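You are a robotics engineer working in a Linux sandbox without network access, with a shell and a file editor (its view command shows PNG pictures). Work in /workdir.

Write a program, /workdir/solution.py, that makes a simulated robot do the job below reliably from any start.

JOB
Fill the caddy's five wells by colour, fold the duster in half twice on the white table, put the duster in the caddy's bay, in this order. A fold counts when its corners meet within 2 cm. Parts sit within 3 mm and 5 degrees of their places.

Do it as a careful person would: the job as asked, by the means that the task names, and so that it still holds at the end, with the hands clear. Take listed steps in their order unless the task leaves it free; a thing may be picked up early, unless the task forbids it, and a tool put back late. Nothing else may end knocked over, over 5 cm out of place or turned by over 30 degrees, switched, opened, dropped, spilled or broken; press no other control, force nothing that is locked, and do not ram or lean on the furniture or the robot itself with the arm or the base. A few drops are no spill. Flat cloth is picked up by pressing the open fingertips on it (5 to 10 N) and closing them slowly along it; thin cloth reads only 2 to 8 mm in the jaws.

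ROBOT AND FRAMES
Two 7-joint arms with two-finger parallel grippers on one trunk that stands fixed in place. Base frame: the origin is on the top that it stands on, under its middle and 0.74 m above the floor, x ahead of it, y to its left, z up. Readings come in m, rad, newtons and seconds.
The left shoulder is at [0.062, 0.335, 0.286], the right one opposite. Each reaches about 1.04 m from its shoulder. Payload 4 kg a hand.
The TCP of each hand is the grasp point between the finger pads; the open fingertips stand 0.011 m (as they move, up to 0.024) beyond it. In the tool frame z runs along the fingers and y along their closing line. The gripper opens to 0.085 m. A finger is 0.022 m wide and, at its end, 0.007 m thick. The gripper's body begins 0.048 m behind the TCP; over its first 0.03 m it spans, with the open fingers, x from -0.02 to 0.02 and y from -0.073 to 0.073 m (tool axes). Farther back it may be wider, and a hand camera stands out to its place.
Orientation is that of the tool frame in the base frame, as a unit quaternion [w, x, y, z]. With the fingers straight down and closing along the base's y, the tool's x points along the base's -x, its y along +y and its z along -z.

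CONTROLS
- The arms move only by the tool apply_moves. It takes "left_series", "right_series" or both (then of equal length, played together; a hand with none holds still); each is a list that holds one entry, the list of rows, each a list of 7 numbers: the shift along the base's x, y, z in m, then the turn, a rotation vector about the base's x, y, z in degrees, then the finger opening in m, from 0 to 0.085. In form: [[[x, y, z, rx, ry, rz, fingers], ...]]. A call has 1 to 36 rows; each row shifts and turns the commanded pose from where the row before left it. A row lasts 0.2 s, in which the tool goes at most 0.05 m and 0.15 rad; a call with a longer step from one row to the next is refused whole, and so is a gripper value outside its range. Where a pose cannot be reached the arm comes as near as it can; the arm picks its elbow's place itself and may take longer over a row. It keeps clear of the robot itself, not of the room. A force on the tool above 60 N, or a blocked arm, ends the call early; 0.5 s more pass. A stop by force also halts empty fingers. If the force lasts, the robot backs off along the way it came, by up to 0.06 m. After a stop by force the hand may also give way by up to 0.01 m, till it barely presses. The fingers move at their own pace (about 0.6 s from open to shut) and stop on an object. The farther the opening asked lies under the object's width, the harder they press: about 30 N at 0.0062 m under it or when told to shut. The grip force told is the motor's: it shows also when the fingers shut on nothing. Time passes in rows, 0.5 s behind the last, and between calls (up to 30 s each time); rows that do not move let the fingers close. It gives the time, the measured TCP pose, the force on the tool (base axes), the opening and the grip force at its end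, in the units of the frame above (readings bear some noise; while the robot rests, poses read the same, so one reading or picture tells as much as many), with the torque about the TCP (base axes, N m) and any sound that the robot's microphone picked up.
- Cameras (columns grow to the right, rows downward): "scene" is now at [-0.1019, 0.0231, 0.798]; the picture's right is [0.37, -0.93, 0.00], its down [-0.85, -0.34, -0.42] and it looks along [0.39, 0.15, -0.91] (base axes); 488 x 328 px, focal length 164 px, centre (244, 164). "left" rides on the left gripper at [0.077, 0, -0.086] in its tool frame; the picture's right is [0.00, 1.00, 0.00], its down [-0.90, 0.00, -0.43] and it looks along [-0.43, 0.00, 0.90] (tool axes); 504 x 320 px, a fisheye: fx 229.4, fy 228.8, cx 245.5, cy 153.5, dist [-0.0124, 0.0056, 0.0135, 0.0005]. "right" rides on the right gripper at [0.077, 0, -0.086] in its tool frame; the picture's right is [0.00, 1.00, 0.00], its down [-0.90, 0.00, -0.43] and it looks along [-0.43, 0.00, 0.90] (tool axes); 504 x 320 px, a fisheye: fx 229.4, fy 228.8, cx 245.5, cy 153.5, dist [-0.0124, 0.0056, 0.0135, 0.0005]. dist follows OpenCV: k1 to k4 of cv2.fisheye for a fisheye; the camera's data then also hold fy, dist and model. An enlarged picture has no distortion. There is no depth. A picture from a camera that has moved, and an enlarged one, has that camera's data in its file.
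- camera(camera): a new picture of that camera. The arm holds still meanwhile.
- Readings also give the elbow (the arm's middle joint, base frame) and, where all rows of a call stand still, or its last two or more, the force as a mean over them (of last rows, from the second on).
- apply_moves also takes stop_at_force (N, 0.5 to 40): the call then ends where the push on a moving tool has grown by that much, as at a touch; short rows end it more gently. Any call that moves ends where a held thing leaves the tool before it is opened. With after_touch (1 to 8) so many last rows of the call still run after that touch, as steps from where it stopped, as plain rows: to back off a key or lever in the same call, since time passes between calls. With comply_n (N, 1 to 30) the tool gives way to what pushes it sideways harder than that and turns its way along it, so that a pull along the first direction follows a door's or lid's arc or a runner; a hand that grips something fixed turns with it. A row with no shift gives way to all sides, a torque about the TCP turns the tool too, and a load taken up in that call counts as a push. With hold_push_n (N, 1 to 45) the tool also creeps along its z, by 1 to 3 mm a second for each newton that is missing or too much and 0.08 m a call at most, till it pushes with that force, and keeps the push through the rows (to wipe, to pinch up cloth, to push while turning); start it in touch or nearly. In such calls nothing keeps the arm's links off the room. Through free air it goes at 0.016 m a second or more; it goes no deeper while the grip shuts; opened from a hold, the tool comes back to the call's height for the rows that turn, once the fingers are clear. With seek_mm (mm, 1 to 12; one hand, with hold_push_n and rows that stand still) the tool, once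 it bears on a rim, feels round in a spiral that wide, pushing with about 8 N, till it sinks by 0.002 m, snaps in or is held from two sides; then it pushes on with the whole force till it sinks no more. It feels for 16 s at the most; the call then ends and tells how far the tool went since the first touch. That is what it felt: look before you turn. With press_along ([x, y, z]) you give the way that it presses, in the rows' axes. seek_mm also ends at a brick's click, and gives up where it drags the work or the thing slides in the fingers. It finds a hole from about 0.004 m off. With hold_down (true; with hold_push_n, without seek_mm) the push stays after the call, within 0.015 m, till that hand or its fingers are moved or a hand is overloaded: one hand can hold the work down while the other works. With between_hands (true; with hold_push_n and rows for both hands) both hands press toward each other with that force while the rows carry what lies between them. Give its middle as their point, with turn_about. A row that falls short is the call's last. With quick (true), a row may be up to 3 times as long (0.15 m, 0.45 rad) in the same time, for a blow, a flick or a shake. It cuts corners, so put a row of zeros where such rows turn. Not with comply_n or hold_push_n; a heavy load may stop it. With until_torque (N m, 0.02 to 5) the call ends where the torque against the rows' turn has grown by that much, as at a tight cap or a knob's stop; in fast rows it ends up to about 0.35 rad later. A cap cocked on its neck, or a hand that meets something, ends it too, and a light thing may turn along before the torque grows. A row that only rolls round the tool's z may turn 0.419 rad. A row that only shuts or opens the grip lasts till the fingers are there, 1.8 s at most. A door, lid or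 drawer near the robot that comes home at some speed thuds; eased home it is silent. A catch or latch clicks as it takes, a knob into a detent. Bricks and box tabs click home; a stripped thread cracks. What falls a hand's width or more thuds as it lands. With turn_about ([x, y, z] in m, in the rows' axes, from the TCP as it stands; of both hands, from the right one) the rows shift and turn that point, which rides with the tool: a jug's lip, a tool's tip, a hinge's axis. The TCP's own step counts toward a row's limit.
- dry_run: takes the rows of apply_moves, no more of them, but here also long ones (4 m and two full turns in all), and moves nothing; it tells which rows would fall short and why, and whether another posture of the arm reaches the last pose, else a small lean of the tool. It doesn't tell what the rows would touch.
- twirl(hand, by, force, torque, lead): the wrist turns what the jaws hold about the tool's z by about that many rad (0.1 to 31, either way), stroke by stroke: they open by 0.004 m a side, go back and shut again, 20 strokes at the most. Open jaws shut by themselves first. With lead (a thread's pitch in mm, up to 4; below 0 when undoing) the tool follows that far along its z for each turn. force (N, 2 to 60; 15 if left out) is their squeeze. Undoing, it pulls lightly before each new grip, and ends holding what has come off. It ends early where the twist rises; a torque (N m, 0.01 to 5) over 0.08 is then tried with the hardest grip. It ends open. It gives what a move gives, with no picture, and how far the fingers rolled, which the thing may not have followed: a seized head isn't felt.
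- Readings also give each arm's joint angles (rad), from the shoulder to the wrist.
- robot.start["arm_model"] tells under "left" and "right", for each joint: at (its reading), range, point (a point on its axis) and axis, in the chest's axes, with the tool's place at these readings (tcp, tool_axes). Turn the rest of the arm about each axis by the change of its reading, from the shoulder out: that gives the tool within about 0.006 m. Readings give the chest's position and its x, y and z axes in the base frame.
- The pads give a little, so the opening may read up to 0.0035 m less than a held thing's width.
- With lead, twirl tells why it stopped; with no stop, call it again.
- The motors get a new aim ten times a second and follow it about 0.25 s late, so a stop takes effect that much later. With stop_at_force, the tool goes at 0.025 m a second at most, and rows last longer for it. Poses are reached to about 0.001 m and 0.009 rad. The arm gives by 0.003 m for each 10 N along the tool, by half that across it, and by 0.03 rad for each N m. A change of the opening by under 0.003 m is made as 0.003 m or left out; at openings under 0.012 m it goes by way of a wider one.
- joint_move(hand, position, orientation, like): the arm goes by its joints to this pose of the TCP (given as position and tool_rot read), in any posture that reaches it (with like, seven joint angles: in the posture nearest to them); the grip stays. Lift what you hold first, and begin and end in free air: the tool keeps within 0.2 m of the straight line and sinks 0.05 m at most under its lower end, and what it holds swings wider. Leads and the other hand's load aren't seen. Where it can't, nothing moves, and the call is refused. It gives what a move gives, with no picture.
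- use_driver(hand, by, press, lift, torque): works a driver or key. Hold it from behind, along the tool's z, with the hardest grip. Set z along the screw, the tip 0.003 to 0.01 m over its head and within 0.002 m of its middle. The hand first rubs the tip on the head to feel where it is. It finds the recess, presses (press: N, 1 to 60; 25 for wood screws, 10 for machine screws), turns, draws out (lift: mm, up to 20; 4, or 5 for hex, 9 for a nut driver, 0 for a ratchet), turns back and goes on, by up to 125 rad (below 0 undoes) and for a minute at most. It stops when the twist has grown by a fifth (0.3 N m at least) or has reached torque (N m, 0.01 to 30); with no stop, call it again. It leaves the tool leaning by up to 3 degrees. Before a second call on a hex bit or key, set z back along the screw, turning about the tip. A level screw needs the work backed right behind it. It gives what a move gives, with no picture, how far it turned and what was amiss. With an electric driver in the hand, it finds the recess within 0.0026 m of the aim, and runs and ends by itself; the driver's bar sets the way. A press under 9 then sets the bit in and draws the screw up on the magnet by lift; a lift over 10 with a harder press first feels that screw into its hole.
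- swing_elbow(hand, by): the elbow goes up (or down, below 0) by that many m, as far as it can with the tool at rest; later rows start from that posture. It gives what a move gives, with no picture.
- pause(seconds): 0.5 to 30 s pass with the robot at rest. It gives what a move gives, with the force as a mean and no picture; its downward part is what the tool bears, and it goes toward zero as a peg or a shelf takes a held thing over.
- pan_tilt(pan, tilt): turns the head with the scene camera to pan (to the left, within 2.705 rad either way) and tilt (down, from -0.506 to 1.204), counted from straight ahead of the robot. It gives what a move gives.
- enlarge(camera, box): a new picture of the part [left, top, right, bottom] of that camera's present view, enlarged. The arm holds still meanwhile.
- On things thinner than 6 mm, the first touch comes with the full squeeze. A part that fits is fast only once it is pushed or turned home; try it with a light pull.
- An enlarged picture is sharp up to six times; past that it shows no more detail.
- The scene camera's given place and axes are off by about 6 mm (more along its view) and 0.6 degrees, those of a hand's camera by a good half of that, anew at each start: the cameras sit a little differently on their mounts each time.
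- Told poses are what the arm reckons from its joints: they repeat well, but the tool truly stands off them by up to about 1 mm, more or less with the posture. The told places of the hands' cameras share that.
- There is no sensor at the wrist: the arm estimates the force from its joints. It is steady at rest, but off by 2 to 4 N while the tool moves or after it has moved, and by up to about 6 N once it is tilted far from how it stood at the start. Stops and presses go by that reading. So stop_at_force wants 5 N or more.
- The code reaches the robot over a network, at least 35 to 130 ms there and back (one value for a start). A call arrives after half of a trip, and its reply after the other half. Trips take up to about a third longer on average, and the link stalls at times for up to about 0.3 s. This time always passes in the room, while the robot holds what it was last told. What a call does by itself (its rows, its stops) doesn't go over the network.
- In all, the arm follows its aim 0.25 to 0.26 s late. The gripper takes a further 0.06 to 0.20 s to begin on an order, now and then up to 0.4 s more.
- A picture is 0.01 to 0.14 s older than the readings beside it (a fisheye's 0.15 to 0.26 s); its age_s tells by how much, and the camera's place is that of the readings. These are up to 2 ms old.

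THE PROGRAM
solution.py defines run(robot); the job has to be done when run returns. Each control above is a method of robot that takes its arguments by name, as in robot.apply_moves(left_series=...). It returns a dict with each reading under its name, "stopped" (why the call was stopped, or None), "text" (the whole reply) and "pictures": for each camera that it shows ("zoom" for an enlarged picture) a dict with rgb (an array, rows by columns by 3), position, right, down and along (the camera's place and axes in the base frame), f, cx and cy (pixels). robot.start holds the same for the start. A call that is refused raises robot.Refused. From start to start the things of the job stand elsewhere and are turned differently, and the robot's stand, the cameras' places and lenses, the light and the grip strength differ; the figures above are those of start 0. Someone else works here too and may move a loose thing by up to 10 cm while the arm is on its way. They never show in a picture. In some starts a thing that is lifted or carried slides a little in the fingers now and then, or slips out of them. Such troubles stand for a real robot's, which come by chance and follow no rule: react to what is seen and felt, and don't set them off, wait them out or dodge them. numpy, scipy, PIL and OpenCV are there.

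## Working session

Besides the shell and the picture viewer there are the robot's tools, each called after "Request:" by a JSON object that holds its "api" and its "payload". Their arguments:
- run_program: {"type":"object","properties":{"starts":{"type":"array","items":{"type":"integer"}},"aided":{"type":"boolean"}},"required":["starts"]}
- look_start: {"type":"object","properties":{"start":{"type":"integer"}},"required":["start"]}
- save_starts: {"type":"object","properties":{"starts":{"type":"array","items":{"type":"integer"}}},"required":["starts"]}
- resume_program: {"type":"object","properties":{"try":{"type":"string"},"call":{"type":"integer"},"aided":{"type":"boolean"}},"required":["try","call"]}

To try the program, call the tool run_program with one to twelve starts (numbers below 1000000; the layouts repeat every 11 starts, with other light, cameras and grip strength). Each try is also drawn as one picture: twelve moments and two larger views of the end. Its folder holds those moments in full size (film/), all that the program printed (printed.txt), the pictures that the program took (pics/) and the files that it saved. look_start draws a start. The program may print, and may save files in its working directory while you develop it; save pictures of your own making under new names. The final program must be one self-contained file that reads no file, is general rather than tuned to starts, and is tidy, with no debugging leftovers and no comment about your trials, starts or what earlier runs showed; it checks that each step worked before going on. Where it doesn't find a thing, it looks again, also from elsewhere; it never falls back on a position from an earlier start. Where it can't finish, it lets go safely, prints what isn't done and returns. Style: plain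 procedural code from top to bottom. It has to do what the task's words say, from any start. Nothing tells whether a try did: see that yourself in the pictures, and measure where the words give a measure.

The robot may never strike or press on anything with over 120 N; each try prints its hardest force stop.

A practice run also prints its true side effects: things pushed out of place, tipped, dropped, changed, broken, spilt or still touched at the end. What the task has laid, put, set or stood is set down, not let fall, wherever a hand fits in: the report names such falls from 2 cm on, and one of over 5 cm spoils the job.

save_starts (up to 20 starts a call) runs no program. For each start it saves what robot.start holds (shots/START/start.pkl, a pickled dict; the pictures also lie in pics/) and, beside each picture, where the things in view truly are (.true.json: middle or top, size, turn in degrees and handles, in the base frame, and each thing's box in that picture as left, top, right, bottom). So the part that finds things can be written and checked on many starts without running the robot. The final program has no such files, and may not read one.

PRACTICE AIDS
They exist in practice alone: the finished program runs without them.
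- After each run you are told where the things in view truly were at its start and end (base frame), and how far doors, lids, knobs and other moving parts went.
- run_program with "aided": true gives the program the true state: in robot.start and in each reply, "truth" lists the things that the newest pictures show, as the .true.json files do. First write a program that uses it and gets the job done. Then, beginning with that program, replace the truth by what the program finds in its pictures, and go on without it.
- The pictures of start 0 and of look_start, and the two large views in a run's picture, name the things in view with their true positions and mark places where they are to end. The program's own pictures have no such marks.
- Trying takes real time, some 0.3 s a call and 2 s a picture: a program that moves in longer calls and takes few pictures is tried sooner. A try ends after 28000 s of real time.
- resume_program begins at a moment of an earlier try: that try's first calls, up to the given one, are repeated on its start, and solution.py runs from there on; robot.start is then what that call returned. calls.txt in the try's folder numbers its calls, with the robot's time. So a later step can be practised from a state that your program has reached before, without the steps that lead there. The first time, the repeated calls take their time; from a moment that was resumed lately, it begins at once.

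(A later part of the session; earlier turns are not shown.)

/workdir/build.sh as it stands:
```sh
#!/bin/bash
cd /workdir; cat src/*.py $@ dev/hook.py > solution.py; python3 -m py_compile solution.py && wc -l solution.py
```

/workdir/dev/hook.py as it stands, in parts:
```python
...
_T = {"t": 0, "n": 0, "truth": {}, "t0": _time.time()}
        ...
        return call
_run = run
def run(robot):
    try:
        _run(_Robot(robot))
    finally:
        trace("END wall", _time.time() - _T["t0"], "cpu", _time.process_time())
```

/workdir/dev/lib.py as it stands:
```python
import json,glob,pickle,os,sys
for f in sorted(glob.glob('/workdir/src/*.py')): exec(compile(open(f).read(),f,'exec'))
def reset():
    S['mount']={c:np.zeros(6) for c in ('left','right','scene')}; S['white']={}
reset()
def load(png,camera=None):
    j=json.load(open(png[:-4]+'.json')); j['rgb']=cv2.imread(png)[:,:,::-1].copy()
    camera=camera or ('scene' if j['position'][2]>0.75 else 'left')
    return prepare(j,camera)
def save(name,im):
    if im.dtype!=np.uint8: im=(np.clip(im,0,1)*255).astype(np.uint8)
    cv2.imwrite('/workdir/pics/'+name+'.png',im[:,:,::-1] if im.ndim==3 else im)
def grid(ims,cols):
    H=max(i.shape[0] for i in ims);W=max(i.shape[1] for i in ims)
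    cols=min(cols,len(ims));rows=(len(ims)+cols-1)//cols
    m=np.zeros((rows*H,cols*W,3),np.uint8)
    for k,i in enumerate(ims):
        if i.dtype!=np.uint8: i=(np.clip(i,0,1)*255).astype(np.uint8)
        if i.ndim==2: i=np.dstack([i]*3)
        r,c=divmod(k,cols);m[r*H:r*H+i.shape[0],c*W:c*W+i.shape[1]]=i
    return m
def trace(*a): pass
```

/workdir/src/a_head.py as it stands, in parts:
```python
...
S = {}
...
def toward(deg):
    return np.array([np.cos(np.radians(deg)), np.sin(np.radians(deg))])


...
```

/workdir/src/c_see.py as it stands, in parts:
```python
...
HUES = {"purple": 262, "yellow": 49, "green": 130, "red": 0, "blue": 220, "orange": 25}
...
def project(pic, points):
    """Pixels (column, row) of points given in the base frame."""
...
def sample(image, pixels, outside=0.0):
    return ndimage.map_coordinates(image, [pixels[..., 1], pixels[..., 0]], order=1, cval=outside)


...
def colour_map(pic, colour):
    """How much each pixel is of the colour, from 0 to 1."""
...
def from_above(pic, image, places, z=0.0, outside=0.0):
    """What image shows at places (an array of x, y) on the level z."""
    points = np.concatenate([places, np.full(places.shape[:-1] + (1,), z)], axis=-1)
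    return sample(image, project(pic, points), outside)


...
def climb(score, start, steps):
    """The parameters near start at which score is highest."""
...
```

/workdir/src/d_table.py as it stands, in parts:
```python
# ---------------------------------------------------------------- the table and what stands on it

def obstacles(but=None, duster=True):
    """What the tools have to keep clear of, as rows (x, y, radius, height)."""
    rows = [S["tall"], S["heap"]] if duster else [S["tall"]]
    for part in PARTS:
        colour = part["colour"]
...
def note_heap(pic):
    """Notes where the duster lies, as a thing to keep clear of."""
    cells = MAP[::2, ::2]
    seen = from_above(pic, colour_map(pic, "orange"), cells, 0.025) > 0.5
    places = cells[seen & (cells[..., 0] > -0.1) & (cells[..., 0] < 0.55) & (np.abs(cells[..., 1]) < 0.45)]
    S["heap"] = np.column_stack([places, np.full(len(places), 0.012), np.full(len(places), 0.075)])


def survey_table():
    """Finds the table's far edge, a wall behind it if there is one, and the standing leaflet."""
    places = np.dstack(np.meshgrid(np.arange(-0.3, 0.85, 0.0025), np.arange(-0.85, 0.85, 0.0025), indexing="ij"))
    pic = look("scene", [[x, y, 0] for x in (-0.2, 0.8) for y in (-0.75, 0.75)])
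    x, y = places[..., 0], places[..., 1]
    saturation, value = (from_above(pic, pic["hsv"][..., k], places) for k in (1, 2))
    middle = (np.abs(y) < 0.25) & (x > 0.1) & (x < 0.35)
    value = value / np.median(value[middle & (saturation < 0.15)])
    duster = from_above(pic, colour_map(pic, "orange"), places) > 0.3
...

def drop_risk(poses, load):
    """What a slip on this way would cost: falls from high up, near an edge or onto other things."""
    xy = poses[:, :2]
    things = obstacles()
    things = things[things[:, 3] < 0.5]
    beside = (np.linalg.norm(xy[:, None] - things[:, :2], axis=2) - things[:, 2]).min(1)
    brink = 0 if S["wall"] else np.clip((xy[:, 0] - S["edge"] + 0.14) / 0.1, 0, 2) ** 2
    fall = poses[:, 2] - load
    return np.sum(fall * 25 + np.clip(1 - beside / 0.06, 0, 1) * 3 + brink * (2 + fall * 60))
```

```bash
cd /workdir && python3 - <<'E'
s=open('dev/hook.py').read()
s=s.replace('''    finally:
''','''    finally:
        dump("end")
''')
s=s.replace('''_run = run
''','''def dump(name):
    import pickle
    def slim(p): return {k: v for k, v in p.items() if k not in ("hsv", "balanced") and k not in HUES}
    d = {k: v for k, v in S.items() if k not in ("robot", "landmarks", "head saw")}
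    d["lens"] = {k: slim(v) for k, v in S["lens"].items()}
    d["calls"] = _T["n"]
    pickle.dump(d, open(name + ".pkl", "wb"))
_run = run
''')
open('dev/hook.py','w').write(s)
E
./build.sh
```

```text
1228 solution.py
```

Request:
{"api": "run_program", "payload": {"starts": [0,1,2,3,5,8], "aided": true}}

```text
start 0: the program ran to its end; ended at 372 s after 281 calls; force stops 0; side effects: none; picture: runs/009_start0/film.png
truly, at the start (base frame, m): glue stick middle [0.2, -0.156, 0.046], turned 148.0 degrees; oil bottle middle [0.321, -0.166, 0.044], turned 172.0 degrees; nozzle tube middle [0.341, 0.064, 0.031], turned -173.0 degrees; paste bottle middle [0.297, 0.059, 0.035], turned 175.0 degrees; grease pot middle [0.155, -0.233, 0.025], turned 61.0 degrees; duster middle [0.21, 0.152, 0.023], its own corners [[0.247, 0.157, 0.001], [0.182, 0.23, 0.001], [0.243, 0.175, 0.001], [0.152, 0.025, 0.001]], 18% lying open; white table top [0.09, 0.2, 0.0], turned -90.0 degrees; caddy's bay top [0.273, 0.525, 0.004], turned -90.0 degrees; care caddy middle [0.24, 0.525, 0.011], turned 90.0 degrees
truly, at the end (base frame, m): glue stick middle [0.138, 0.437, 0.05], turned -168.0 degrees; oil bottle middle [0.138, 0.479, 0.048], turned -124.0 degrees; nozzle tube middle [0.138, 0.52, 0.035], turned -81.0 degrees; paste bottle middle [0.138, 0.561, 0.039], turned -79.0 degrees; grease pot middle [0.138, 0.606, 0.029], turned -152.0 degrees; duster middle [0.21, 0.152, 0.023], its own corners [[0.247, 0.157, 0.001], [0.182, 0.23, 0.001], [0.243, 0.175, 0.001], [0.152, 0.025, 0.001]], 18% lying open; white table top [0.09, 0.2, 0.0], turned -90.0 degrees; caddy's bay top [0.275, 0.524, 0.004], turned -90.0 degrees; care caddy middle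 [0.242, 0.524, 0.011], turned 90.0 degrees

start 1: the program ran to its end; ended at 210 s after 145 calls; force stops 0; side effects: none; picture: runs/009_start1/film.png
truly, at the start (base frame, m): glue stick middle [0.164, -0.013, 0.046], turned -62.0 degrees; oil bottle middle [0.273, -0.199, 0.044], turned -73.0 degrees; nozzle tube middle [0.386, 0.027, 0.031], turned 91.0 degrees; paste bottle middle [0.239, -0.145, 0.035], turned 139.0 degrees; grease pot middle [0.345, -0.156, 0.025], turned 98.0 degrees; duster middle [0.313, 0.157, 0.023], its own corners [[0.365, 0.163, 0.001], [0.3, 0.26, 0.001], [0.365, 0.179, 0.041], [0.243, 0.056, 0.001]], 20% lying open; white table top [0.14, 0.2, 0.0], turned -90.0 degrees; caddy's bay top [0.322, 0.525, 0.004], turned -90.0 degrees; care caddy middle [0.29, 0.525, 0.011], turned 90.0 degrees
truly, at the end (base frame, m): nozzle tube middle [0.187, 0.529, 0.035], turned -137.0 degrees; duster middle [0.313, 0.157, 0.023], its own corners [[0.365, 0.163, 0.001], [0.3, 0.26, 0.001], [0.365, 0.179, 0.041], [0.243, 0.056, 0.001]], 20% lying open; white table top [0.14, 0.2, 0.0], turned -90.0 degrees; caddy's bay top [0.324, 0.529, 0.004], turned -91.0 degrees; care caddy middle [0.292, 0.529, 0.011], turned 89.0 degrees

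start 2: the program ran to its end; ended at 239 s after 171 calls; force stops 0; side effects: none; picture: runs/009_start2/film.png
truly, at the start (base frame, m): glue stick middle [0.101, 0.189, 0.046], turned -61.0 degrees; oil bottle middle [0.393, -0.032, 0.044], turned 77.0 degrees; nozzle tube middle [0.083, 0.021, 0.031], turned 101.0 degrees; paste bottle middle [0.193, 0.009, 0.035], turned 27.0 degrees; grease pot middle [0.304, 0.18, 0.025], turned 8.0 degrees; duster middle [0.121, -0.193, 0.019], its own corners [[0.087, -0.216, 0.001], [0.179, -0.256, 0.001], [0.076, -0.241, 0.001], [0.1, -0.056, 0.001]], 21% lying open; white table top [0.26, -0.25, 0.0], turned 90.0 degrees; caddy's bay top [0.078, -0.575, 0.004], turned 90.0 degrees; leaflet middle [0.429, -0.343, 0.133], turned -80.0 degrees
truly, at the end (base frame, m): glue stick middle [0.214, -0.489, 0.05], turned -84.0 degrees; oil bottle middle [0.214, -0.532, 0.048], turned 65.0 degrees; nozzle tube middle [0.215, -0.574, 0.035], turned -14.0 degrees; paste bottle middle [0.214, -0.614, 0.039], turned 3.0 degrees; grease pot middle [0.214, -0.66, 0.029], turned -29.0 degrees; duster middle [0.121, -0.193, 0.019], its own corners [[0.087, -0.216, 0.001], [0.179, -0.256, 0.001], [0.076, -0.241, 0.001], [0.1, -0.056, 0.001]], 21% lying open; white table top [0.26, -0.25, 0.0], turned 90.0 degrees; caddy's bay top [0.077, -0.576, 0.004], turned 90.0 degrees; care caddy middle [0.11, -0.576, 0.011], turned -90.0 degrees; leaflet middle [0.468, 0.398, 0.133], turned -117.0 degrees

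start 3: the program ran to its end; ended at 208 s after 147 calls; force stops 0; side effects: none; picture: runs/009_start3/film.png
truly, at the start (base frame, m): glue stick middle [0.175, -0.187, 0.046], turned -120.0 degrees; oil bottle middle [0.348, -0.262, 0.044], turned -55.0 degrees; nozzle tube middle [0.2, -0.097, 0.031], turned 152.0 degrees; paste bottle middle [0.142, -0.119, 0.035], turned 180.0 degrees; grease pot middle [0.17, -0.031, 0.025], turned -135.0 degrees; duster middle [0.239, 0.192, 0.022], its own corners [[0.286, 0.185, 0.001], [0.235, 0.277, 0.001], [0.283, 0.231, 0.066], [0.191, 0.05, 0.001]], 20% lying open; white table top [0.09, 0.2, 0.0], turned -90.0 degrees; caddy's bay top [0.273, 0.525, 0.004], turned -90.0 degrees; care caddy middle [0.24, 0.525, 0.011], turned 90.0 degrees
truly, at the end (base frame, m): duster middle [0.239, 0.192, 0.022], its own corners [[0.286, 0.185, 0.001], [0.235, 0.277, 0.001], [0.283, 0.231, 0.066], [0.191, 0.05, 0.001]], 20% lying open; white table top [0.09, 0.2, 0.0], turned -90.0 degrees; caddy's bay top [0.271, 0.529, 0.004], turned -91.0 degrees; care caddy middle [0.238, 0.53, 0.011], turned 89.0 degrees

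start 5: the program ran to its end; ended at 215 s after 158 calls; force stops 0; side effects: none; picture: runs/009_start5/film.png
truly, at the start (base frame, m): glue stick middle [0.399, -0.113, 0.046], turned 24.0 degrees; oil bottle middle [0.136, -0.067, 0.044], turned 113.0 degrees; nozzle tube middle [0.057, -0.186, 0.031], turned -156.0 degrees; paste bottle middle [0.291, -0.051, 0.035], turned 125.0 degrees; grease pot middle [0.36, -0.196, 0.025], turned 2.0 degrees; duster middle [0.194, 0.183, 0.02], its own corners [[0.241, 0.183, 0.001], [0.206, 0.267, 0.001], [0.252, 0.182, 0.009], [0.159, 0.054, 0.001]], 22% lying open; white table top [0.09, 0.2, 0.0], turned -90.0 degrees; caddy's bay top [0.272, 0.525, 0.004], turned -90.0 degrees; care caddy middle [0.24, 0.525, 0.011], turned 90.0 degrees
truly, at the end (base frame, m): glue stick middle [0.134, 0.444, 0.05], turned 121.0 degrees; paste bottle middle [0.136, 0.569, 0.039], turned 79.0 degrees; duster middle [0.194, 0.183, 0.02], its own corners [[0.241, 0.183, 0.001], [0.206, 0.267, 0.001], [0.252, 0.182, 0.009], [0.159, 0.054, 0.001]], 22% lying open; white table top [0.09, 0.2, 0.0], turned -90.0 degrees; caddy's bay top [0.273, 0.529, 0.004], turned -91.0 degrees; care caddy middle [0.24, 0.529, 0.011], turned 89.0 degrees

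start 8: the program ran to its end; ended at 361 s after 271 calls; force stops 0; side effects: none; picture: runs/009_start8/film.png
truly, at the start (base frame, m): glue stick middle [0.052, 0.071, 0.046], turned -71.0 degrees; oil bottle middle [0.038, -0.105, 0.044], turned -138.0 degrees; nozzle tube middle [0.018, 0.173, 0.031], turned 85.0 degrees; paste bottle middle [0.144, 0.093, 0.035], turned 139.0 degrees; grease pot middle [0.166, 0.221, 0.025], turned -125.0 degrees; duster middle [0.181, -0.198, 0.018], its own corners [[0.146, -0.193, 0.001], [0.191, -0.289, 0.001], [0.112, -0.189, 0.016], [0.256, -0.068, 0.001]], 21% lying open; white table top [0.26, -0.25, 0.0], turned 90.0 degrees; caddy's bay top [0.078, -0.575, 0.004], turned 90.0 degrees; leaflet middle [0.414, -0.446, 0.133], turned -83.0 degrees; care caddy middle [0.11, -0.575, 0.011], turned -90.0 degrees
truly, at the end (base frame, m): glue stick middle [0.072, -0.554, 0.05], turned 75.0 degrees; oil bottle middle [0.059, -0.595, 0.048], turned 124.0 degrees; nozzle tube middle [0.046, -0.635, 0.035], turned 19.0 degrees; paste bottle middle [0.034, -0.673, 0.039], turned 122.0 degrees; grease pot middle [0.019, -0.717, 0.029], turned -144.0 degrees; duster middle [0.181, -0.198, 0.018], its own corners [[0.146, -0.193, 0.001], [0.191, -0.289, 0.001], [0.112, -0.189, 0.016], [0.256, -0.068, 0.001]], 21% lying open; white table top [0.26, -0.25, 0.0], turned 90.0 degrees; caddy's bay top [-0.085, -0.595, 0.004], turned 72.0 degrees; leaflet middle [0.203, -0.877, 0.133], turned 1.0 degrees
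```

```bash
cd /workdir; for s in 0 1 2 3 5 8; do echo == $s; cat runs/009_start$s/printed.txt | head -5; grep -E "table|slipped|STOP|NOTE|REFUSED|DRY|fallen|push|END" runs/009_start$s/log.txt | cut -c1-260; done
```

```text
== 0
[9 20s] table 0.44 False 0.0 [1033.]
[107 151s] STOP apply_moves stopped in row 24 (left hand): the held thing left the tool; the commanded pose is now the measured one
[108 152s] slipped red [ 0.1961  0.5436  0.1181 73.6811 12.1009  0.3164  0.    ]
[121 165s] fallen red [(array([  0.2557,   0.565 ,   0.0377, 333.2096,  86.5072]), np.float64(0.5712032914161682)), (array([  0.2554,   0.5656,   0.0426, 508.0916,  95.4383]), np.float64(0.4414975345134735))]
[141 182s] fallen red [(array([  0.2556,   0.5679,   0.0434, 337.5268,  79.9415]), np.float64(0.5469485521316528)), (array([  0.2325,   0.5685,   0.0163, 513.8231,  91.273 ]), np.float64(0.9641362428665161))]
[153 196s] STOP apply_moves stopped in row 1 (left hand): the held thing left the tool; the commanded pose is now the measured one
[154 197s] slipped red [  0.2242   0.5735   0.0733 152.1853  16.1186   0.0365   0.    ]
[167 212s] fallen red [(array([  0.2537,   0.5671,   0.0387, 335.8074,  81.8974]), np.float64(0.5907138586044312)), (array([  0.2369,   0.5671,   0.0183, 520.6563, 109.0222]), np.float64(0.8821890354156494))]
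[199 259s] fallen red [(array([  0.3419,   0.0841,   0.0124, 373.6634,  89.3096]), np.float64(0.9641307592391968)), (array([  0.3418,   0.0835,   0.0135, 553.9139,  90.5428]), np.float64(0.8224384784698486))]
[253 336s] STOP apply_moves stopped in row 15 (left hand): the held thing left the tool; the commanded pose is now the measured one
[254 337s] slipped blue [ 0.3579  0.0521  0.0778 16.9721 11.8658 -0.2029  0.    ]
[281 372s] END wall 434.8269 cpu 8.0851
== 1
[9 21s] table 0.485 False 0.0 [339. 745. 352.]
[114 164s] push {} [0.0001 0.0009 0.022 ] ft joints allow a turn about the tool's z of: [5.061, -4.189]
[115 170s] STOP apply_moves stopped in row 3 (left hand): it sank and bears again, or is held from two sides; the commanded pose is now the measured one
[115 170s] push {'seek_mm': 4} [-0.0009 -0.0023  0.0041] , 0.0, 0.0], [0.0, 1.0, 0.0], [0.0, 0.0, 1.0]]
[145 210s] END wall 241.4412 cpu 3.3868
== 2
[9 20s] table 0.6275 True 0.1802 [ 383.  568. 1869.]
[94 136s] STOP apply_moves stopped in row 12 (right hand): the held thing left the tool; the commanded pose is now the measured one
[95 137s] slipped green [  0.3033  -0.1659   0.0788 -25.0763  11.8899   0.0605   0.    ]
[144 201s] STOP apply_moves stopped in row 12 (right hand): the arm was blocked (hand on something outside); the commanded pose is now the measured one
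[146 202s] STOP apply_moves stopped in row 6 (right hand): the arm was blocked (hand on something outside); the commanded pose is now the measured one
[171 238s] END wall 293.3859 cpu 5.1765
== 3
[9 20s] table 0.4375 False 0.0 [764.]
[147 208s] END wall 259.3028 cpu 3.5982
== 5
[9 20s] table 0.455 False 0.0 [720. 534.]
[104 149s] STOP apply_moves stopped in row 12 (left hand): the held thing left the tool; the commanded pose is now the measured one
[105 150s] slipped red [  0.348    0.2331   0.0776 -13.1598  11.6783   0.04     0.    ]
[158 214s] END wall 255.5694 cpu 3.6912
== 8
[9 14s] table 0.61 True 0.0878 [ 444.  559. 1699.]
[59 74s] fallen purple [(array([ 0.2131, -0.436 ,  0.006 , 90.1708, 95.2162]), np.float64(0.5078840255737305)), (array([  0.2125,  -0.463 ,   0.0352, 269.9868,  92.4049]), np.float64(0.7702170610427856))]
[103 126s] push {} [ 0.0004 -0.002   0.0374] oints allow a turn about the tool's z of: [4.189, -5.76]
[104 138s] STOP apply_moves stopped in row 3 (right hand): it sank and bears again, or is held from two sides; the commanded pose is now the measured one
[104 138s] push {'seek_mm': 4} [ 0.0056 -0.0043  0.0208] .0, 0.0], [0.0, 1.0, 0.0], [0.0, 0.0, 1.0]]
[271 361s] END wall 465.8894 cpu 6.8955
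```

View /workdir/runs/009_start8/film.png

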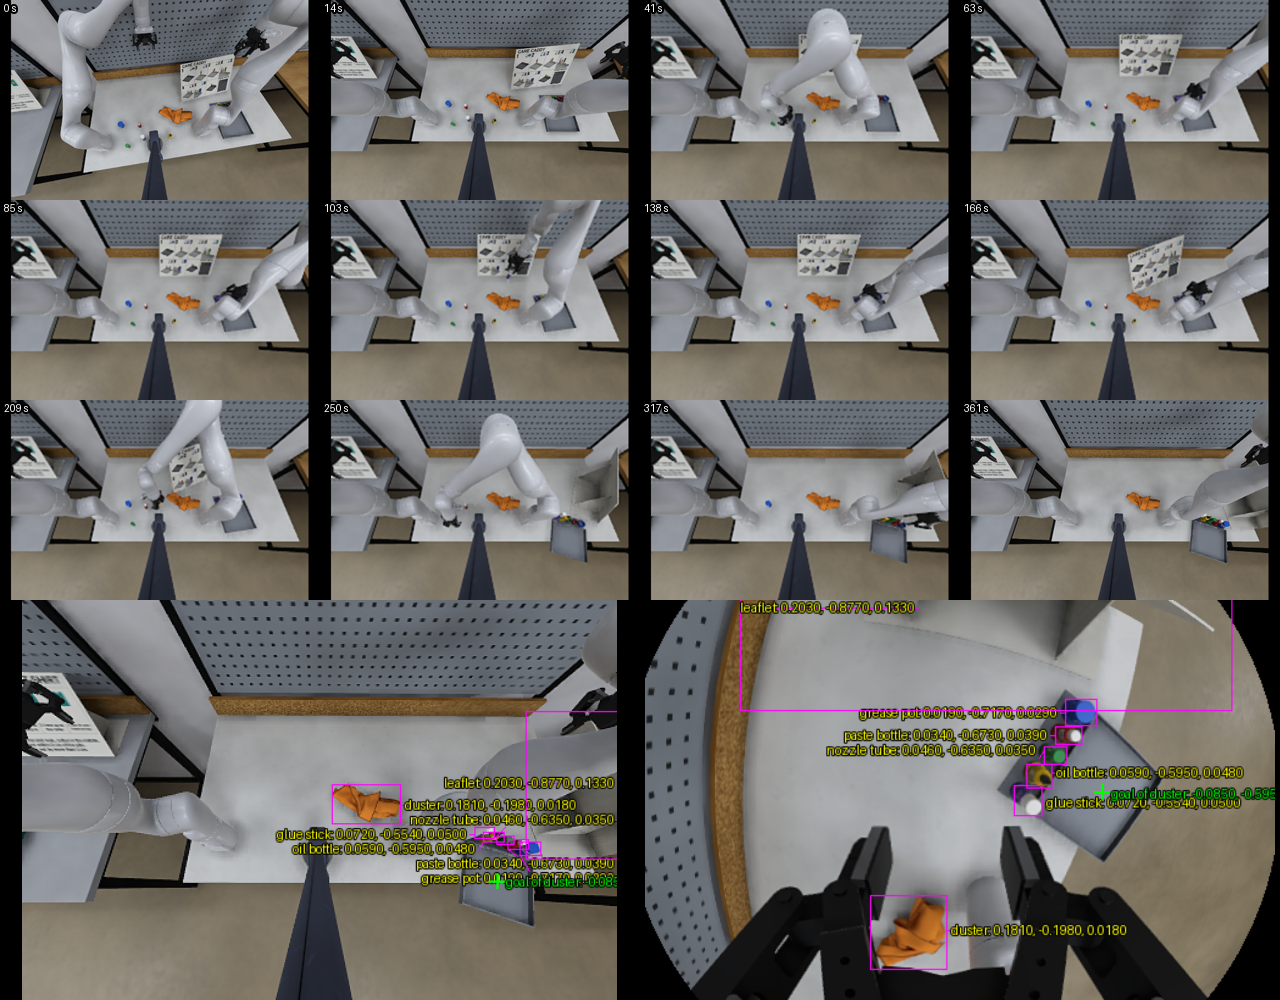

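```bash
cd /workdir && cat > /tmp/a.py <<'E'
exec(open('/workdir/dev/lib.py').read())
ims=[]
for s,(c,yaw) in ((2,((0.429,-0.343),-80)),(8,((0.414,-0.446),-83))):
    d=pickle.load(open(f'runs/009_start{s}/end.pkl','rb'))
    f=sorted(glob.glob(f'runs/009_start{s}/pics/*zoom*.png'))[0]
    reset();p=load(f,'scene')
    places=np.dstack(np.meshgrid(np.arange(0.85,-0.2,-0.002),np.arange(0.3,-0.9,-0.002),indexing='ij'))
    im=np.dstack([from_above(p,p['rgb'][...,k].astype(np.float32),places) for k in range(3)]).astype(np.uint8).copy()
    def px(xy): return (int((0.3-xy[1])/0.002),int((0.85-xy[0])/0.002))
    for r in d['tall']:
        if r[3]<0.9: cv2.circle(im,px(r),3,(int(r[3]/0.28*255),0,255-int(r[3]/0.28*255)),-1)
    u=toward(yaw);v=toward(yaw+90)
    cv2.polylines(im,[np.array([px(np.array(c)+u*a*0.21+v*b*0.0965) for a,b in ((1,1),(1,-1),(-1,-1),(-1,1))])],True,(0,255,0),1)
    ims.append(im)
save('m',grid(ims,2))
E
python3 /tmp/a.py; sed -n 1,45p runs/009_start8/log.txt | cut -c1-200; grep -n "" runs/009_start8/calls.txt | sed -n 20,62p | cut -c1-170
```

```text
[9 14s] table 0.61 True 0.0878 [ 444.  559. 1699.]
[11 14s] wells {'purple': array([ 0.2193, -0.4872]), 'yellow': array([ 0.2193, -0.5291]), 'green': array([ 0.2197, -0.57  ]), 'red': array([ 0.2198, -0.6098]), 'blue': array([ 0.2198, -0.6581])}
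[23 30s] wells {'purple': array([ 0.2145, -0.4872]), 'yellow': array([ 0.2146, -0.5302]), 'green': array([ 0.2149, -0.5722]), 'red': array([ 0.215 , -0.6122]), 'blue': array([ 0.2153, -0.6584])} [ 0.0
[24 30s] survey scene purple 0.5735 [0.0531 0.0797 0.    ] [0. 0. 1.]
[24 30s] survey scene yellow 0.7038 [ 0.0363 -0.0992  0.    ] [0. 0. 1.]
[24 30s] survey scene green 0.9419 [0.017  0.1812 0.    ] [0. 0. 1.]
[24 30s] survey scene red 0.873 [0.1435 0.1    0.    ] [0. 0. 1.]
[24 30s] survey scene blue 0.9587 [0.1654 0.2293 0.    ] [0. 0. 1.]
[24 30s] plan purple well right
[28 37s] close purple 0.9368 [0.0522 0.0706 0.    ] [0. 0. 1.]
[32 42s] between 0.9655 [ 0.0001 -0.0006]
[34 45s] grip True 0.0248 [-0.0001 -0.0004  0.0006]
[40 57s] well 0.8042 [ 0.2139 -0.4875] [-0.0006 -0.0003]
[41 58s] above [-0.0021  0.0074]
[42 59s] above [ 0.0009 -0.0035]
[43 60s] above [ 0.0008 -0.0013]
[45 62s] down [-0.0003  0.0016  0.0128] stopped in row 8 (right hand): the force on the tool changed by as much as was asked; the commanded pose now lies on the row's line, as far along as the tool go
[49 66s] seated 0.1039 0.1277
[59 74s] fallen purple [(array([ 0.2131, -0.436 ,  0.006 , 90.1708, 95.2162]), np.float64(0.5078840255737305)), (array([  0.2125,  -0.463 ,   0.0352, 269.9868,  92.4049]), np.float64(0.770217061042785
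[59 74s] plan purple stand right
[63 79s] close purple 0.8036 [ 0.2113 -0.4319  0.0365] [ 0.0397 -0.9983 -0.042 ]
[68 87s] grip True 0.0244 [0.0008 0.0001 0.0008]
[76 98s] plan purple well right
[80 102s] close purple 0.8105 [ 0.4045 -0.2403  0.    ] [0. 0. 1.]
[84 108s] between 0.8765 [-0.0005  0.0004]
[86 110s] grip True 0.0244 [-0.0001 -0.0002  0.0002]
[91 116s] well 0.1718 [ 0.2156 -0.4667] [0.0019 0.0193]
[97 120s] well 0.5802 [ 0.2002 -0.447 ] [0.0002 0.0001]
[98 121s] above [-0.001   0.0062]
[99 122s] above [-0.0009 -0.0013]
[100 123s] above [-0.0008 -0.0014]
[102 125s] down [ 0.     -0.0015  0.0376] stopped in row 2 (right hand): the force on the tool changed by as much as was asked; the commanded pose now lies on the row's line, as far along as the tool 
[103 126s] push {} [ 0.0004 -0.002   0.0374] oints allow a turn about the tool's z of: [4.189, -5.76]
chest position: [0.0001, -0.0001, 0.2859]
chest axes: [[1.0, 0.0, 0.0], [0.0, 1.0, -0.0001], [0.0, 0.0001, 1.0]]
head pan, tilt: [0.002, 1.201]
[104 138s] STOP apply_moves stopped in row 3 (right hand): it sank and bears again, or is held from two sides; the commanded pose is now the measured one
[104 138s] push {'seek_mm': 4} [ 0.0056 -0.0043  0.0208] .0, 0.0], [0.0, 1.0, 0.0], [0.0, 0.0, 1.0]]
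head pan, tilt: [0.002, 1.201]
stopped in row 3 (right hand): it sank and bears again, or is held from two sides; the commanded pose is now the measured one
[112 149s] plan purple well right
[116 151s] close purple 0.9441 [ 0.309  -0.2437  0.    ] [0. 0. 1.]
[120 157s] between 0.9562 [-0.0003 -0.0004]
[122 160s] grip True 0.0244 [ 0.     -0.0003 -0.0003]
[127 167s] well 0.7922 [ 0.2051 -0.4406] [0.0049 0.0064]
20:20 25.6 s dry_run
21:21 28.4 s apply_moves
22:22 29.5 s pause
23:23 29.6 s enlarge
24:24 29.9 s enlarge
25:25 30.2 s dry_run
26:26 35.8 s apply_moves
27:27 36.9 s pause
28:28 37.0 s enlarge
29:29 38.0 s apply_moves
30:30 41.4 s apply_moves
31:31 42.5 s pause
32:32 42.6 s enlarge
33:33 44.2 s apply_moves
34:34 45.3 s pause
35:35 46.4 s apply_moves
36:36 46.6 s dry_run
37:37 51.1 s apply_moves
38:38 55.5 s apply_moves
39:39 56.6 s pause
40:40 56.7 s enlarge
41:41 57.9 s apply_moves
42:42 58.8 s apply_moves
43:43 59.6 s apply_moves
44:44 60.4 s apply_moves
45:45 62.5 s apply_moves
46:46 63.8 s apply_moves
47:47 64.8 s apply_moves
48:48 65.9 s pause
49:49 66.0 s enlarge
50:50 66.1 s dry_run
51:51 67.4 s apply_moves
52:52 68.5 s pause
53:53 68.7 s camera
54:54 68.8 s enlarge
55:55 69.0 s dry_run
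56:56 72.6 s apply_moves
57:57 73.7 s pause
58:58 73.8 s camera
59:59 74.0 s enlarge
60:60 74.5 s dry_run
61:61 78.1 s apply_moves
62:62 79.2 s pause
```

View /workdir/pics/m.png

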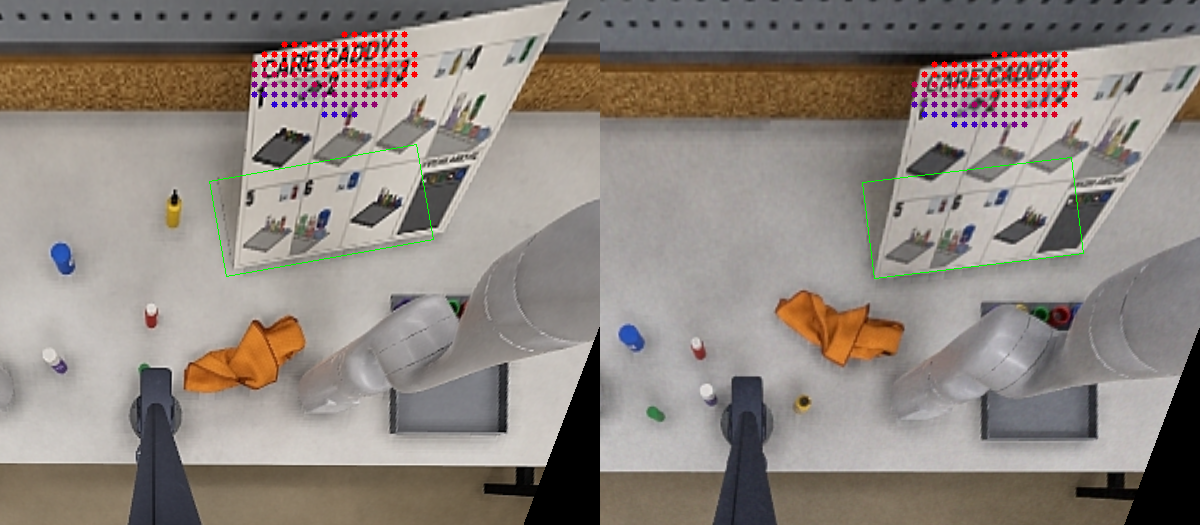

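```bash
cd /workdir && sed -n '/slipped red/,$p' runs/009_start0/log.txt | grep -v survey | cut -c1-150 | head -32; for s in 1 3 5; do echo == $s; grep -E "\] (well|down|seated|between) " runs/009_start$s/log.txt | cut -c1-60 | awk '{$1="";$2="";printf "%s |", $0} /seated/{print ""}'; done; python3 - <<'E'
import json,glob
for s in range(11):
    o=[]
    for f in glob.glob(f'/workdir/shots/{s}/pics/*.true.json'):
        for t in json.load(open(f))['things']:
            if t['name']=='leaflet': o=[t['centre'],t['yaw'],t['size']]
    print(s,o)
E
```

```text
[108 152s] slipped red [ 0.1961  0.5436  0.1181 73.6811 12.1009  0.3164  0.    ]
[121 165s] fallen red [(array([  0.2557,   0.565 ,   0.0377, 333.2096,  86.5072]), np.float64(0.5712032914161682)), (array([  0.2554,   0.5656,   0.04
[121 165s] plan red stand left
[125 171s] close red 0.6028 [0.2345 0.5686 0.036 ] [ 0.9089 -0.4125  0.0609]
[126 171s] wide red 0.652 [0.247  0.5616 0.004 ] [0. 0. 1.]
[126 171s] plan red well left
[130 174s] close red 0.5169 [0.211  0.5706 0.016 ] [ 0.9667 -0.2561  0.    ]
[131 174s] wide red 0.5873 [0.2122 0.5778 0.016 ] [ 0.9003 -0.4353  0.    ]
[141 182s] fallen red [(array([  0.2556,   0.5679,   0.0434, 337.5268,  79.9415]), np.float64(0.5469485521316528)), (array([  0.2325,   0.5685,   0.01
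[141 182s] plan red stand left
[145 186s] close red 0.9364 [0.2578 0.556  0.0169] [-0.8958  0.4438 -0.0222]
[150 194s] grip True 0.024 [ 0.0004 -0.0002  0.0002]
[153 196s] STOP apply_moves stopped in row 1 (left hand): the held thing left the tool; the commanded pose is now the measured one
[154 197s] slipped red [  0.2242   0.5735   0.0733 152.1853  16.1186   0.0365   0.    ]
[167 212s] fallen red [(array([  0.2537,   0.5671,   0.0387, 335.8074,  81.8974]), np.float64(0.5907138586044312)), (array([  0.2369,   0.5671,   0.01
[167 212s] plan red stand left
[171 216s] close red 0.6408 [0.2636 0.5507 0.0274] [-0.8188  0.4726 -0.3259]
[176 224s] grip True 0.0236 [-0.0005 -0.0002  0.0002]
[185 246s] plan red well left
[189 252s] close red 0.6557 [0.3422 0.0832 0.012 ] [0.9501 0.3121 0.    ]
[199 259s] fallen red [(array([  0.3419,   0.0841,   0.0124, 373.6634,  89.3096]), np.float64(0.9641307592391968)), (array([  0.3418,   0.0835,   0.01
[199 259s] plan red stand left
[203 262s] close red 0.9645 [0.3145 0.0773 0.0121] [0.9704 0.2412 0.012 ]
[208 270s] grip True 0.0236 [-0.0002 -0.0005  0.0003]
[216 285s] plan red well left
[220 288s] close red 0.9663 [0.321  0.0382 0.    ] [0. 0. 1.]
[224 293s] between 0.9473 [-0.0002  0.    ]
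[226 296s] grip True 0.0236 [-0.0001  0.0002 -0.0001]
[232 308s] well 0.8588 [0.137  0.5611] [0.0003 0.0006]
[233 309s] above [ 0.0002 -0.0005]
[234 310s] above [ 0.     -0.0003]
[235 313s] down [0.0006 0.0004 0.004 ] stopped in row 12 (left hand): the force on the tool changed by as much as was asked; the commanded pose now li
== 1
  between 0.974 [-0.001 0.0003] |  well 0.8187 [0.1864 0.4376] [ 0.0012 -0.0004] |  down [-0.0001 0.0001 0.004 ] stopped in row 12 (l |  seated 0.8326 0.3924 |
  between 0.9207 [-0.0001 0.0003] |  well 0.8303 [0.1871 0.4816] [0.0005 0.0013] |  down [-0.0002 0.0003 0.0041] stopped in row 12 (l |  seated 0.809 0.4032 |
  between 0.9443 [-0.0001 -0. ] |  well 0.8385 [0.1871 0.5255] [-0.0001 0.0021] |  down [-0.0006 0.0002 0.004 ] stopped in row 12 ( |  seated 0.8145 0.4321 |
  between 0.9701 [0.0002 0.0004] |  well 0.8332 [0.1885 0.5677] [0.0013 0.0022] |  down [0.0001 0.0008 0.0221] stopped in row 4 (lef |  seated 0.7025 0.1974 |
  between 0.9357 [-0.0001 0.0002] |  well 0.5703 [0.188 0.6135] [-0.0006 -0.0001] |  down [ 0.0002 -0.0002 0.0042] stopped in row 13 |  seated 0.8705 0.5789 |
== 3
  between 0.8067 [ 0.0004 -0.0012] |  well 0.8017 [0.1341 0.4376] [-0.0007 -0.0031] |  down [-0.0001 -0.0004 0.0042] stopped in row 10 (l |  seated 0.8032 0.4595 |
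  between 0.7145 [0.0016 0.0011] |  well 0.7907 [0.1331 0.4824] [-0.0009 0.0031] |  down [0.0005 0.0002 0.0032] stopped in row 11 (lef |  seated 0.7985 0.3926 |
  between 0.7964 [0.0006 0.0008] |  well 0.7434 [0.1332 0.5272] [0.0002 0.0042] |  down [ 0.0003 -0.0002 0.0038] stopped in row 11 ( |  seated 0.8245 0.4314 |
  between 0.79 [ 0.0003 -0.0029] |  well 0.7743 [0.1336 0.5679] [0.0005 0.0016] |  down [ 0. -0.0003 0.0059] stopped in row 10 |  seated 0.6906 0.2369 |
  between 0.847 [ 0.0002 -0.0009] |  well 0.4254 [0.1339 0.6147] [0.0004 0.0016] |  down [0.0009 0.0002 0.0041] stopped in row 13 (le |  seated 0.8225 0.5409 |
== 5
  between 0.8827 [0.0007 0.0001] |  well 0.7947 [0.1354 0.4375] [-0.0001 -0.0012] |  down [-0.0004 -0.0002 0.004 ] stopped in row 13 (l |  seated 0.9254 0.3925 |
  between 0.8465 [-0.0001 -0.0006] |  well 0.8156 [0.1352 0.4817] [0.0001 0.0019] |  down [-0.0001 0.0002 0.0066] stopped in row 11 (l |  seated 0.9075 0.4106 |
  between 0.8918 [0.0003 0. ] |  well 0.7869 [0.1355 0.5257] [0.0004 0.0026] |  down [-0.0002 0.0001 0.0039] stopped in row 13 ( |  seated 0.9061 0.5021 |
  between 0.8885 [-0.0001 -0.0004] |  between 0.8951 [ 0.0006 -0.0004] |  well 0.71 [0.1361 0.566 ] [0.0008 0.0007] |  down [0.0002 0.0003 0.0106] stopped in row 11 (le |  seated 0.8526 0.2252 |
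  between 0.8577 [-0.0005 0. ] |  well 0.5413 [0.137 0.613] [0.0011 0.0014] |  down [-0. 0.0003 0.0041] stopped in row 11 |  seated 0.8477 0.5543 |
0 []
1 []
2 [[0.429, -0.343, 0.133], -80.0, [0.42, 0.193, 0.265]]
3 []
4 []
5 []
6 []
7 []
8 [[0.414, -0.446, 0.133], -83.0, [0.42, 0.193, 0.265]]
9 []
10 [[0.41, -0.47, 0.133], -82.0, [0.42, 0.193, 0.265]]
```

```bash
cd /workdir && python3 - <<'E'
s=open('src/d_table.py').read()
i=s.index('def survey_table():'); j=s.index('def drop_risk')
s=s[:i]+'''def on_leaflet(stands, spots):
    """Points of the leaflet's face for its stands (x, y, heading); spots are (across, up), 0 to 1 on the face."""
    stands = np.atleast_2d(stands)
    front = toward(stands[:, 2]).T[:, None]
    across, up = spots[:, :1] - 0.5, spots[:, 1:]
    flat = stands[:, None, :2] + front * LEAFLET[1] * (1 - up) + front[..., ::-1] * [-1, 1] * LEAFLET[0] * across
    return np.concatenate([flat, np.broadcast_to(LEAFLET[2] * up, flat.shape[:2] + (1,))], axis=2)


def find_leaflet(pic, value):
    """Where the leaflet stands (x, y, the heading of its face), by its print and then by its outline."""
    paper = ndimage.grey_closing(value, 9)
    plain = ndimage.minimum_filter(pic["hsv"][..., 1], 9) < 0.13
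    printed = (paper - value > 0.1 * paper) & (paper > 0.78) & plain & (ndimage.maximum_filter(colour_map(pic, "orange"), 7) < 0.3)
    dense = np.clip(ndimage.uniform_filter(printed.astype(float), 11) / 0.15, 0, 1)
    inside = np.array(list(itertools.product(np.linspace(0.06, 0.94, 7), np.linspace(0.1, 0.9, 4))))
    rim = np.array([spot for t in np.linspace(0.04, 0.96, 16) for spot in ((t, 0), (t, 1), (0, t), (1, t))])
    outward = ((rim == 1) * 1.0 - (rim == 0)) / [LEAFLET[0], LEAFLET[2]]

    def shown(image, stands, spots):
        return sample(image, project(pic, on_leaflet(stands, spots)))

    def edges(stand):
        steps = [shown(value, stand, rim + outward * d) for d in (-0.004, 0.004)]
        return np.sqrt(np.minimum(np.abs(steps[0] - steps[1]), 0.25)).mean()

    stands = np.array([(x, y, turn + 180 * (x > 0.2)) for x in np.arange(-0.25, 0.56, 0.02)
                       for y in np.arange(-0.7, 0.71, 0.03) for turn in range(-24, 25, 8)])
    scores = shown(dense, stands, inside).mean(1) - shown(dense, stands, (rim + 0.04 * outward)[::5]).mean(1)
    rough = stands[np.argmax(scores)]
    near = rough + list(itertools.product(np.arange(-0.03, 0.031, 0.006), np.arange(-0.04, 0.041, 0.008), range(-8, 9, 2)))
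    stand, clear = climb(edges, max(near, key=edges), [0.003, 0.004, 1])
    trace("leaflet", rough, scores.max(), stand, clear)
    return stand if scores.max() > 0.35 else None


def survey_table():
    """Finds the table's far edge, a wall behind it if there is one, and the standing leaflet."""
    pic = look("scene", [[x, y, 0] for x in (-0.2, 0.8) for y in (-0.75, 0.75)])
    note_heap(pic)
    places = np.dstack(np.meshgrid(np.arange(0.1, 0.85, 0.0025), np.arange(-0.25, 0.25, 0.0025), indexing="ij"))
    x = places[..., 0]
    saturation, value = (from_above(pic, pic["hsv"][..., k], places) for k in (1, 2))
    white = np.median(value[(x < 0.35) & (saturation < 0.15)])
    duster = (from_above(pic, colour_map(pic, "orange"), places) > 0.3) & (x < 0.4)
    top = ((saturation < 0.15) & (value > 0.7 * white) | duster).mean(1)
    S["edge"] = x[np.argmax((top < 0.4) & (x[:, 0] > 0.3)), 0] - 0.015

    board = ndimage.grey_closing(value, 9)
    wall = (board - value > 0.13 * board)[(x > S["edge"] + 0.1) & (value > 0)].mean() > 0.03
    rows = [[S["edge"] + 0.015, y, 0.015, 1.0] for y in np.arange(-0.9, 0.9, 0.02)] if wall else []
    S["wall"], S["leaflet"] = wall, find_leaflet(pic, pic["hsv"][..., 2] / white)
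    if S["leaflet"] is not None:
        spots = np.array(list(itertools.product(np.linspace(0, 1, 22), np.linspace(0.04, 1, 13))))
        for stand in (S["leaflet"], S["leaflet"] + [0, 0, 180]):
            rows += [[x, y, 0.006, z + 0.01] for x, y, z in on_leaflet(stand, spots)[0]]
    S["tall"] = np.reshape(rows, (-1, 4))
    trace("table", S["edge"], wall)


'''+s[j:]
s=s.replace('''stands on it

''','''stands on it

LEAFLET = (0.42, 0.0965, 0.265)  # the tent's length, half its depth, its height


''',1)
open('src/d_table.py','w').write(s)
E
cat > /tmp/a.py <<'E'
exec(open('/workdir/dev/lib.py').read())
import time
np.set_printoptions(precision=3,suppress=True)
trace=lambda *a: print(*a)
ims=[]
for r in sorted(glob.glob('runs/009_*'))+sorted(glob.glob('runs/008_*')):
    f=sorted(glob.glob(f'{r}/pics/*zoom*.png'))[0]
    reset();p=load(f,'scene')
    look=lambda *a: p
    t=time.time();print(r);survey_table();print(round(time.time()-t,1))
    im=p['rgb'].copy()
    if S['leaflet'] is not None:
        cv2.polylines(im,[np.round(project(p,on_leaflet(S['leaflet'],np.array([(0,0),(0,1),(1,1),(1,0.)]))[0])).astype(np.int32)],True,(255,0,0),1)
    ims.append(im)
save('m',grid(ims,3))
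E
python3 /tmp/a.py | paste - - - -
```

```text
runs/009_start0	leaflet [-0.21  0.38 16.  ] 0.6263656549662304 [-0.192  0.42   9.952] 0.2441611886024475	table 0.4275000000000003 False	0.2
runs/009_start1	leaflet [ -0.11   0.41 -24.  ] 0.5243527910702066 [ -0.086   0.379 -21.869] 0.23546332120895386	table 0.47250000000000036 False	0.2
runs/009_start2	leaflet [  0.41  -0.34 188.  ] 0.7027999993234826 [  0.44   -0.339 193.945] 0.34114477038383484	table 0.6125000000000005 True	0.2
runs/009_start3	leaflet [-0.17  0.5  16.  ] 0.5755359916063744 [-0.202  0.466 22.466] 0.1960623413324356	table 0.4225000000000003 False	0.2
runs/009_start5	leaflet [-0.13  0.29  8.  ] 0.5812040525170818 [-0.162  0.302  2.678] 0.29674050211906433	table 0.4400000000000003 False	0.2
runs/009_start8	leaflet [  0.39  -0.4  188.  ] 0.689796941525333 [  0.414  -0.423 191.056] 0.33861252665519714	table 0.5950000000000004 True	0.2
runs/008_start2	leaflet [  0.41  -0.34 188.  ] 0.7027999993234826 [  0.44   -0.339 193.927] 0.341556191444397	table 0.6125000000000005 True	0.2
runs/008_start8	leaflet [  0.39  -0.4  188.  ] 0.6832202482184557 [  0.415  -0.423 190.411] 0.33746597170829773	table 0.5975000000000004 True	0.2
runs/008_start9	leaflet [-0.07  0.56  0.  ] 0.41706251771843394 [-0.075  0.52   2.556] 0.17602112889289856	table 0.4825000000000004 False	0.2
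```

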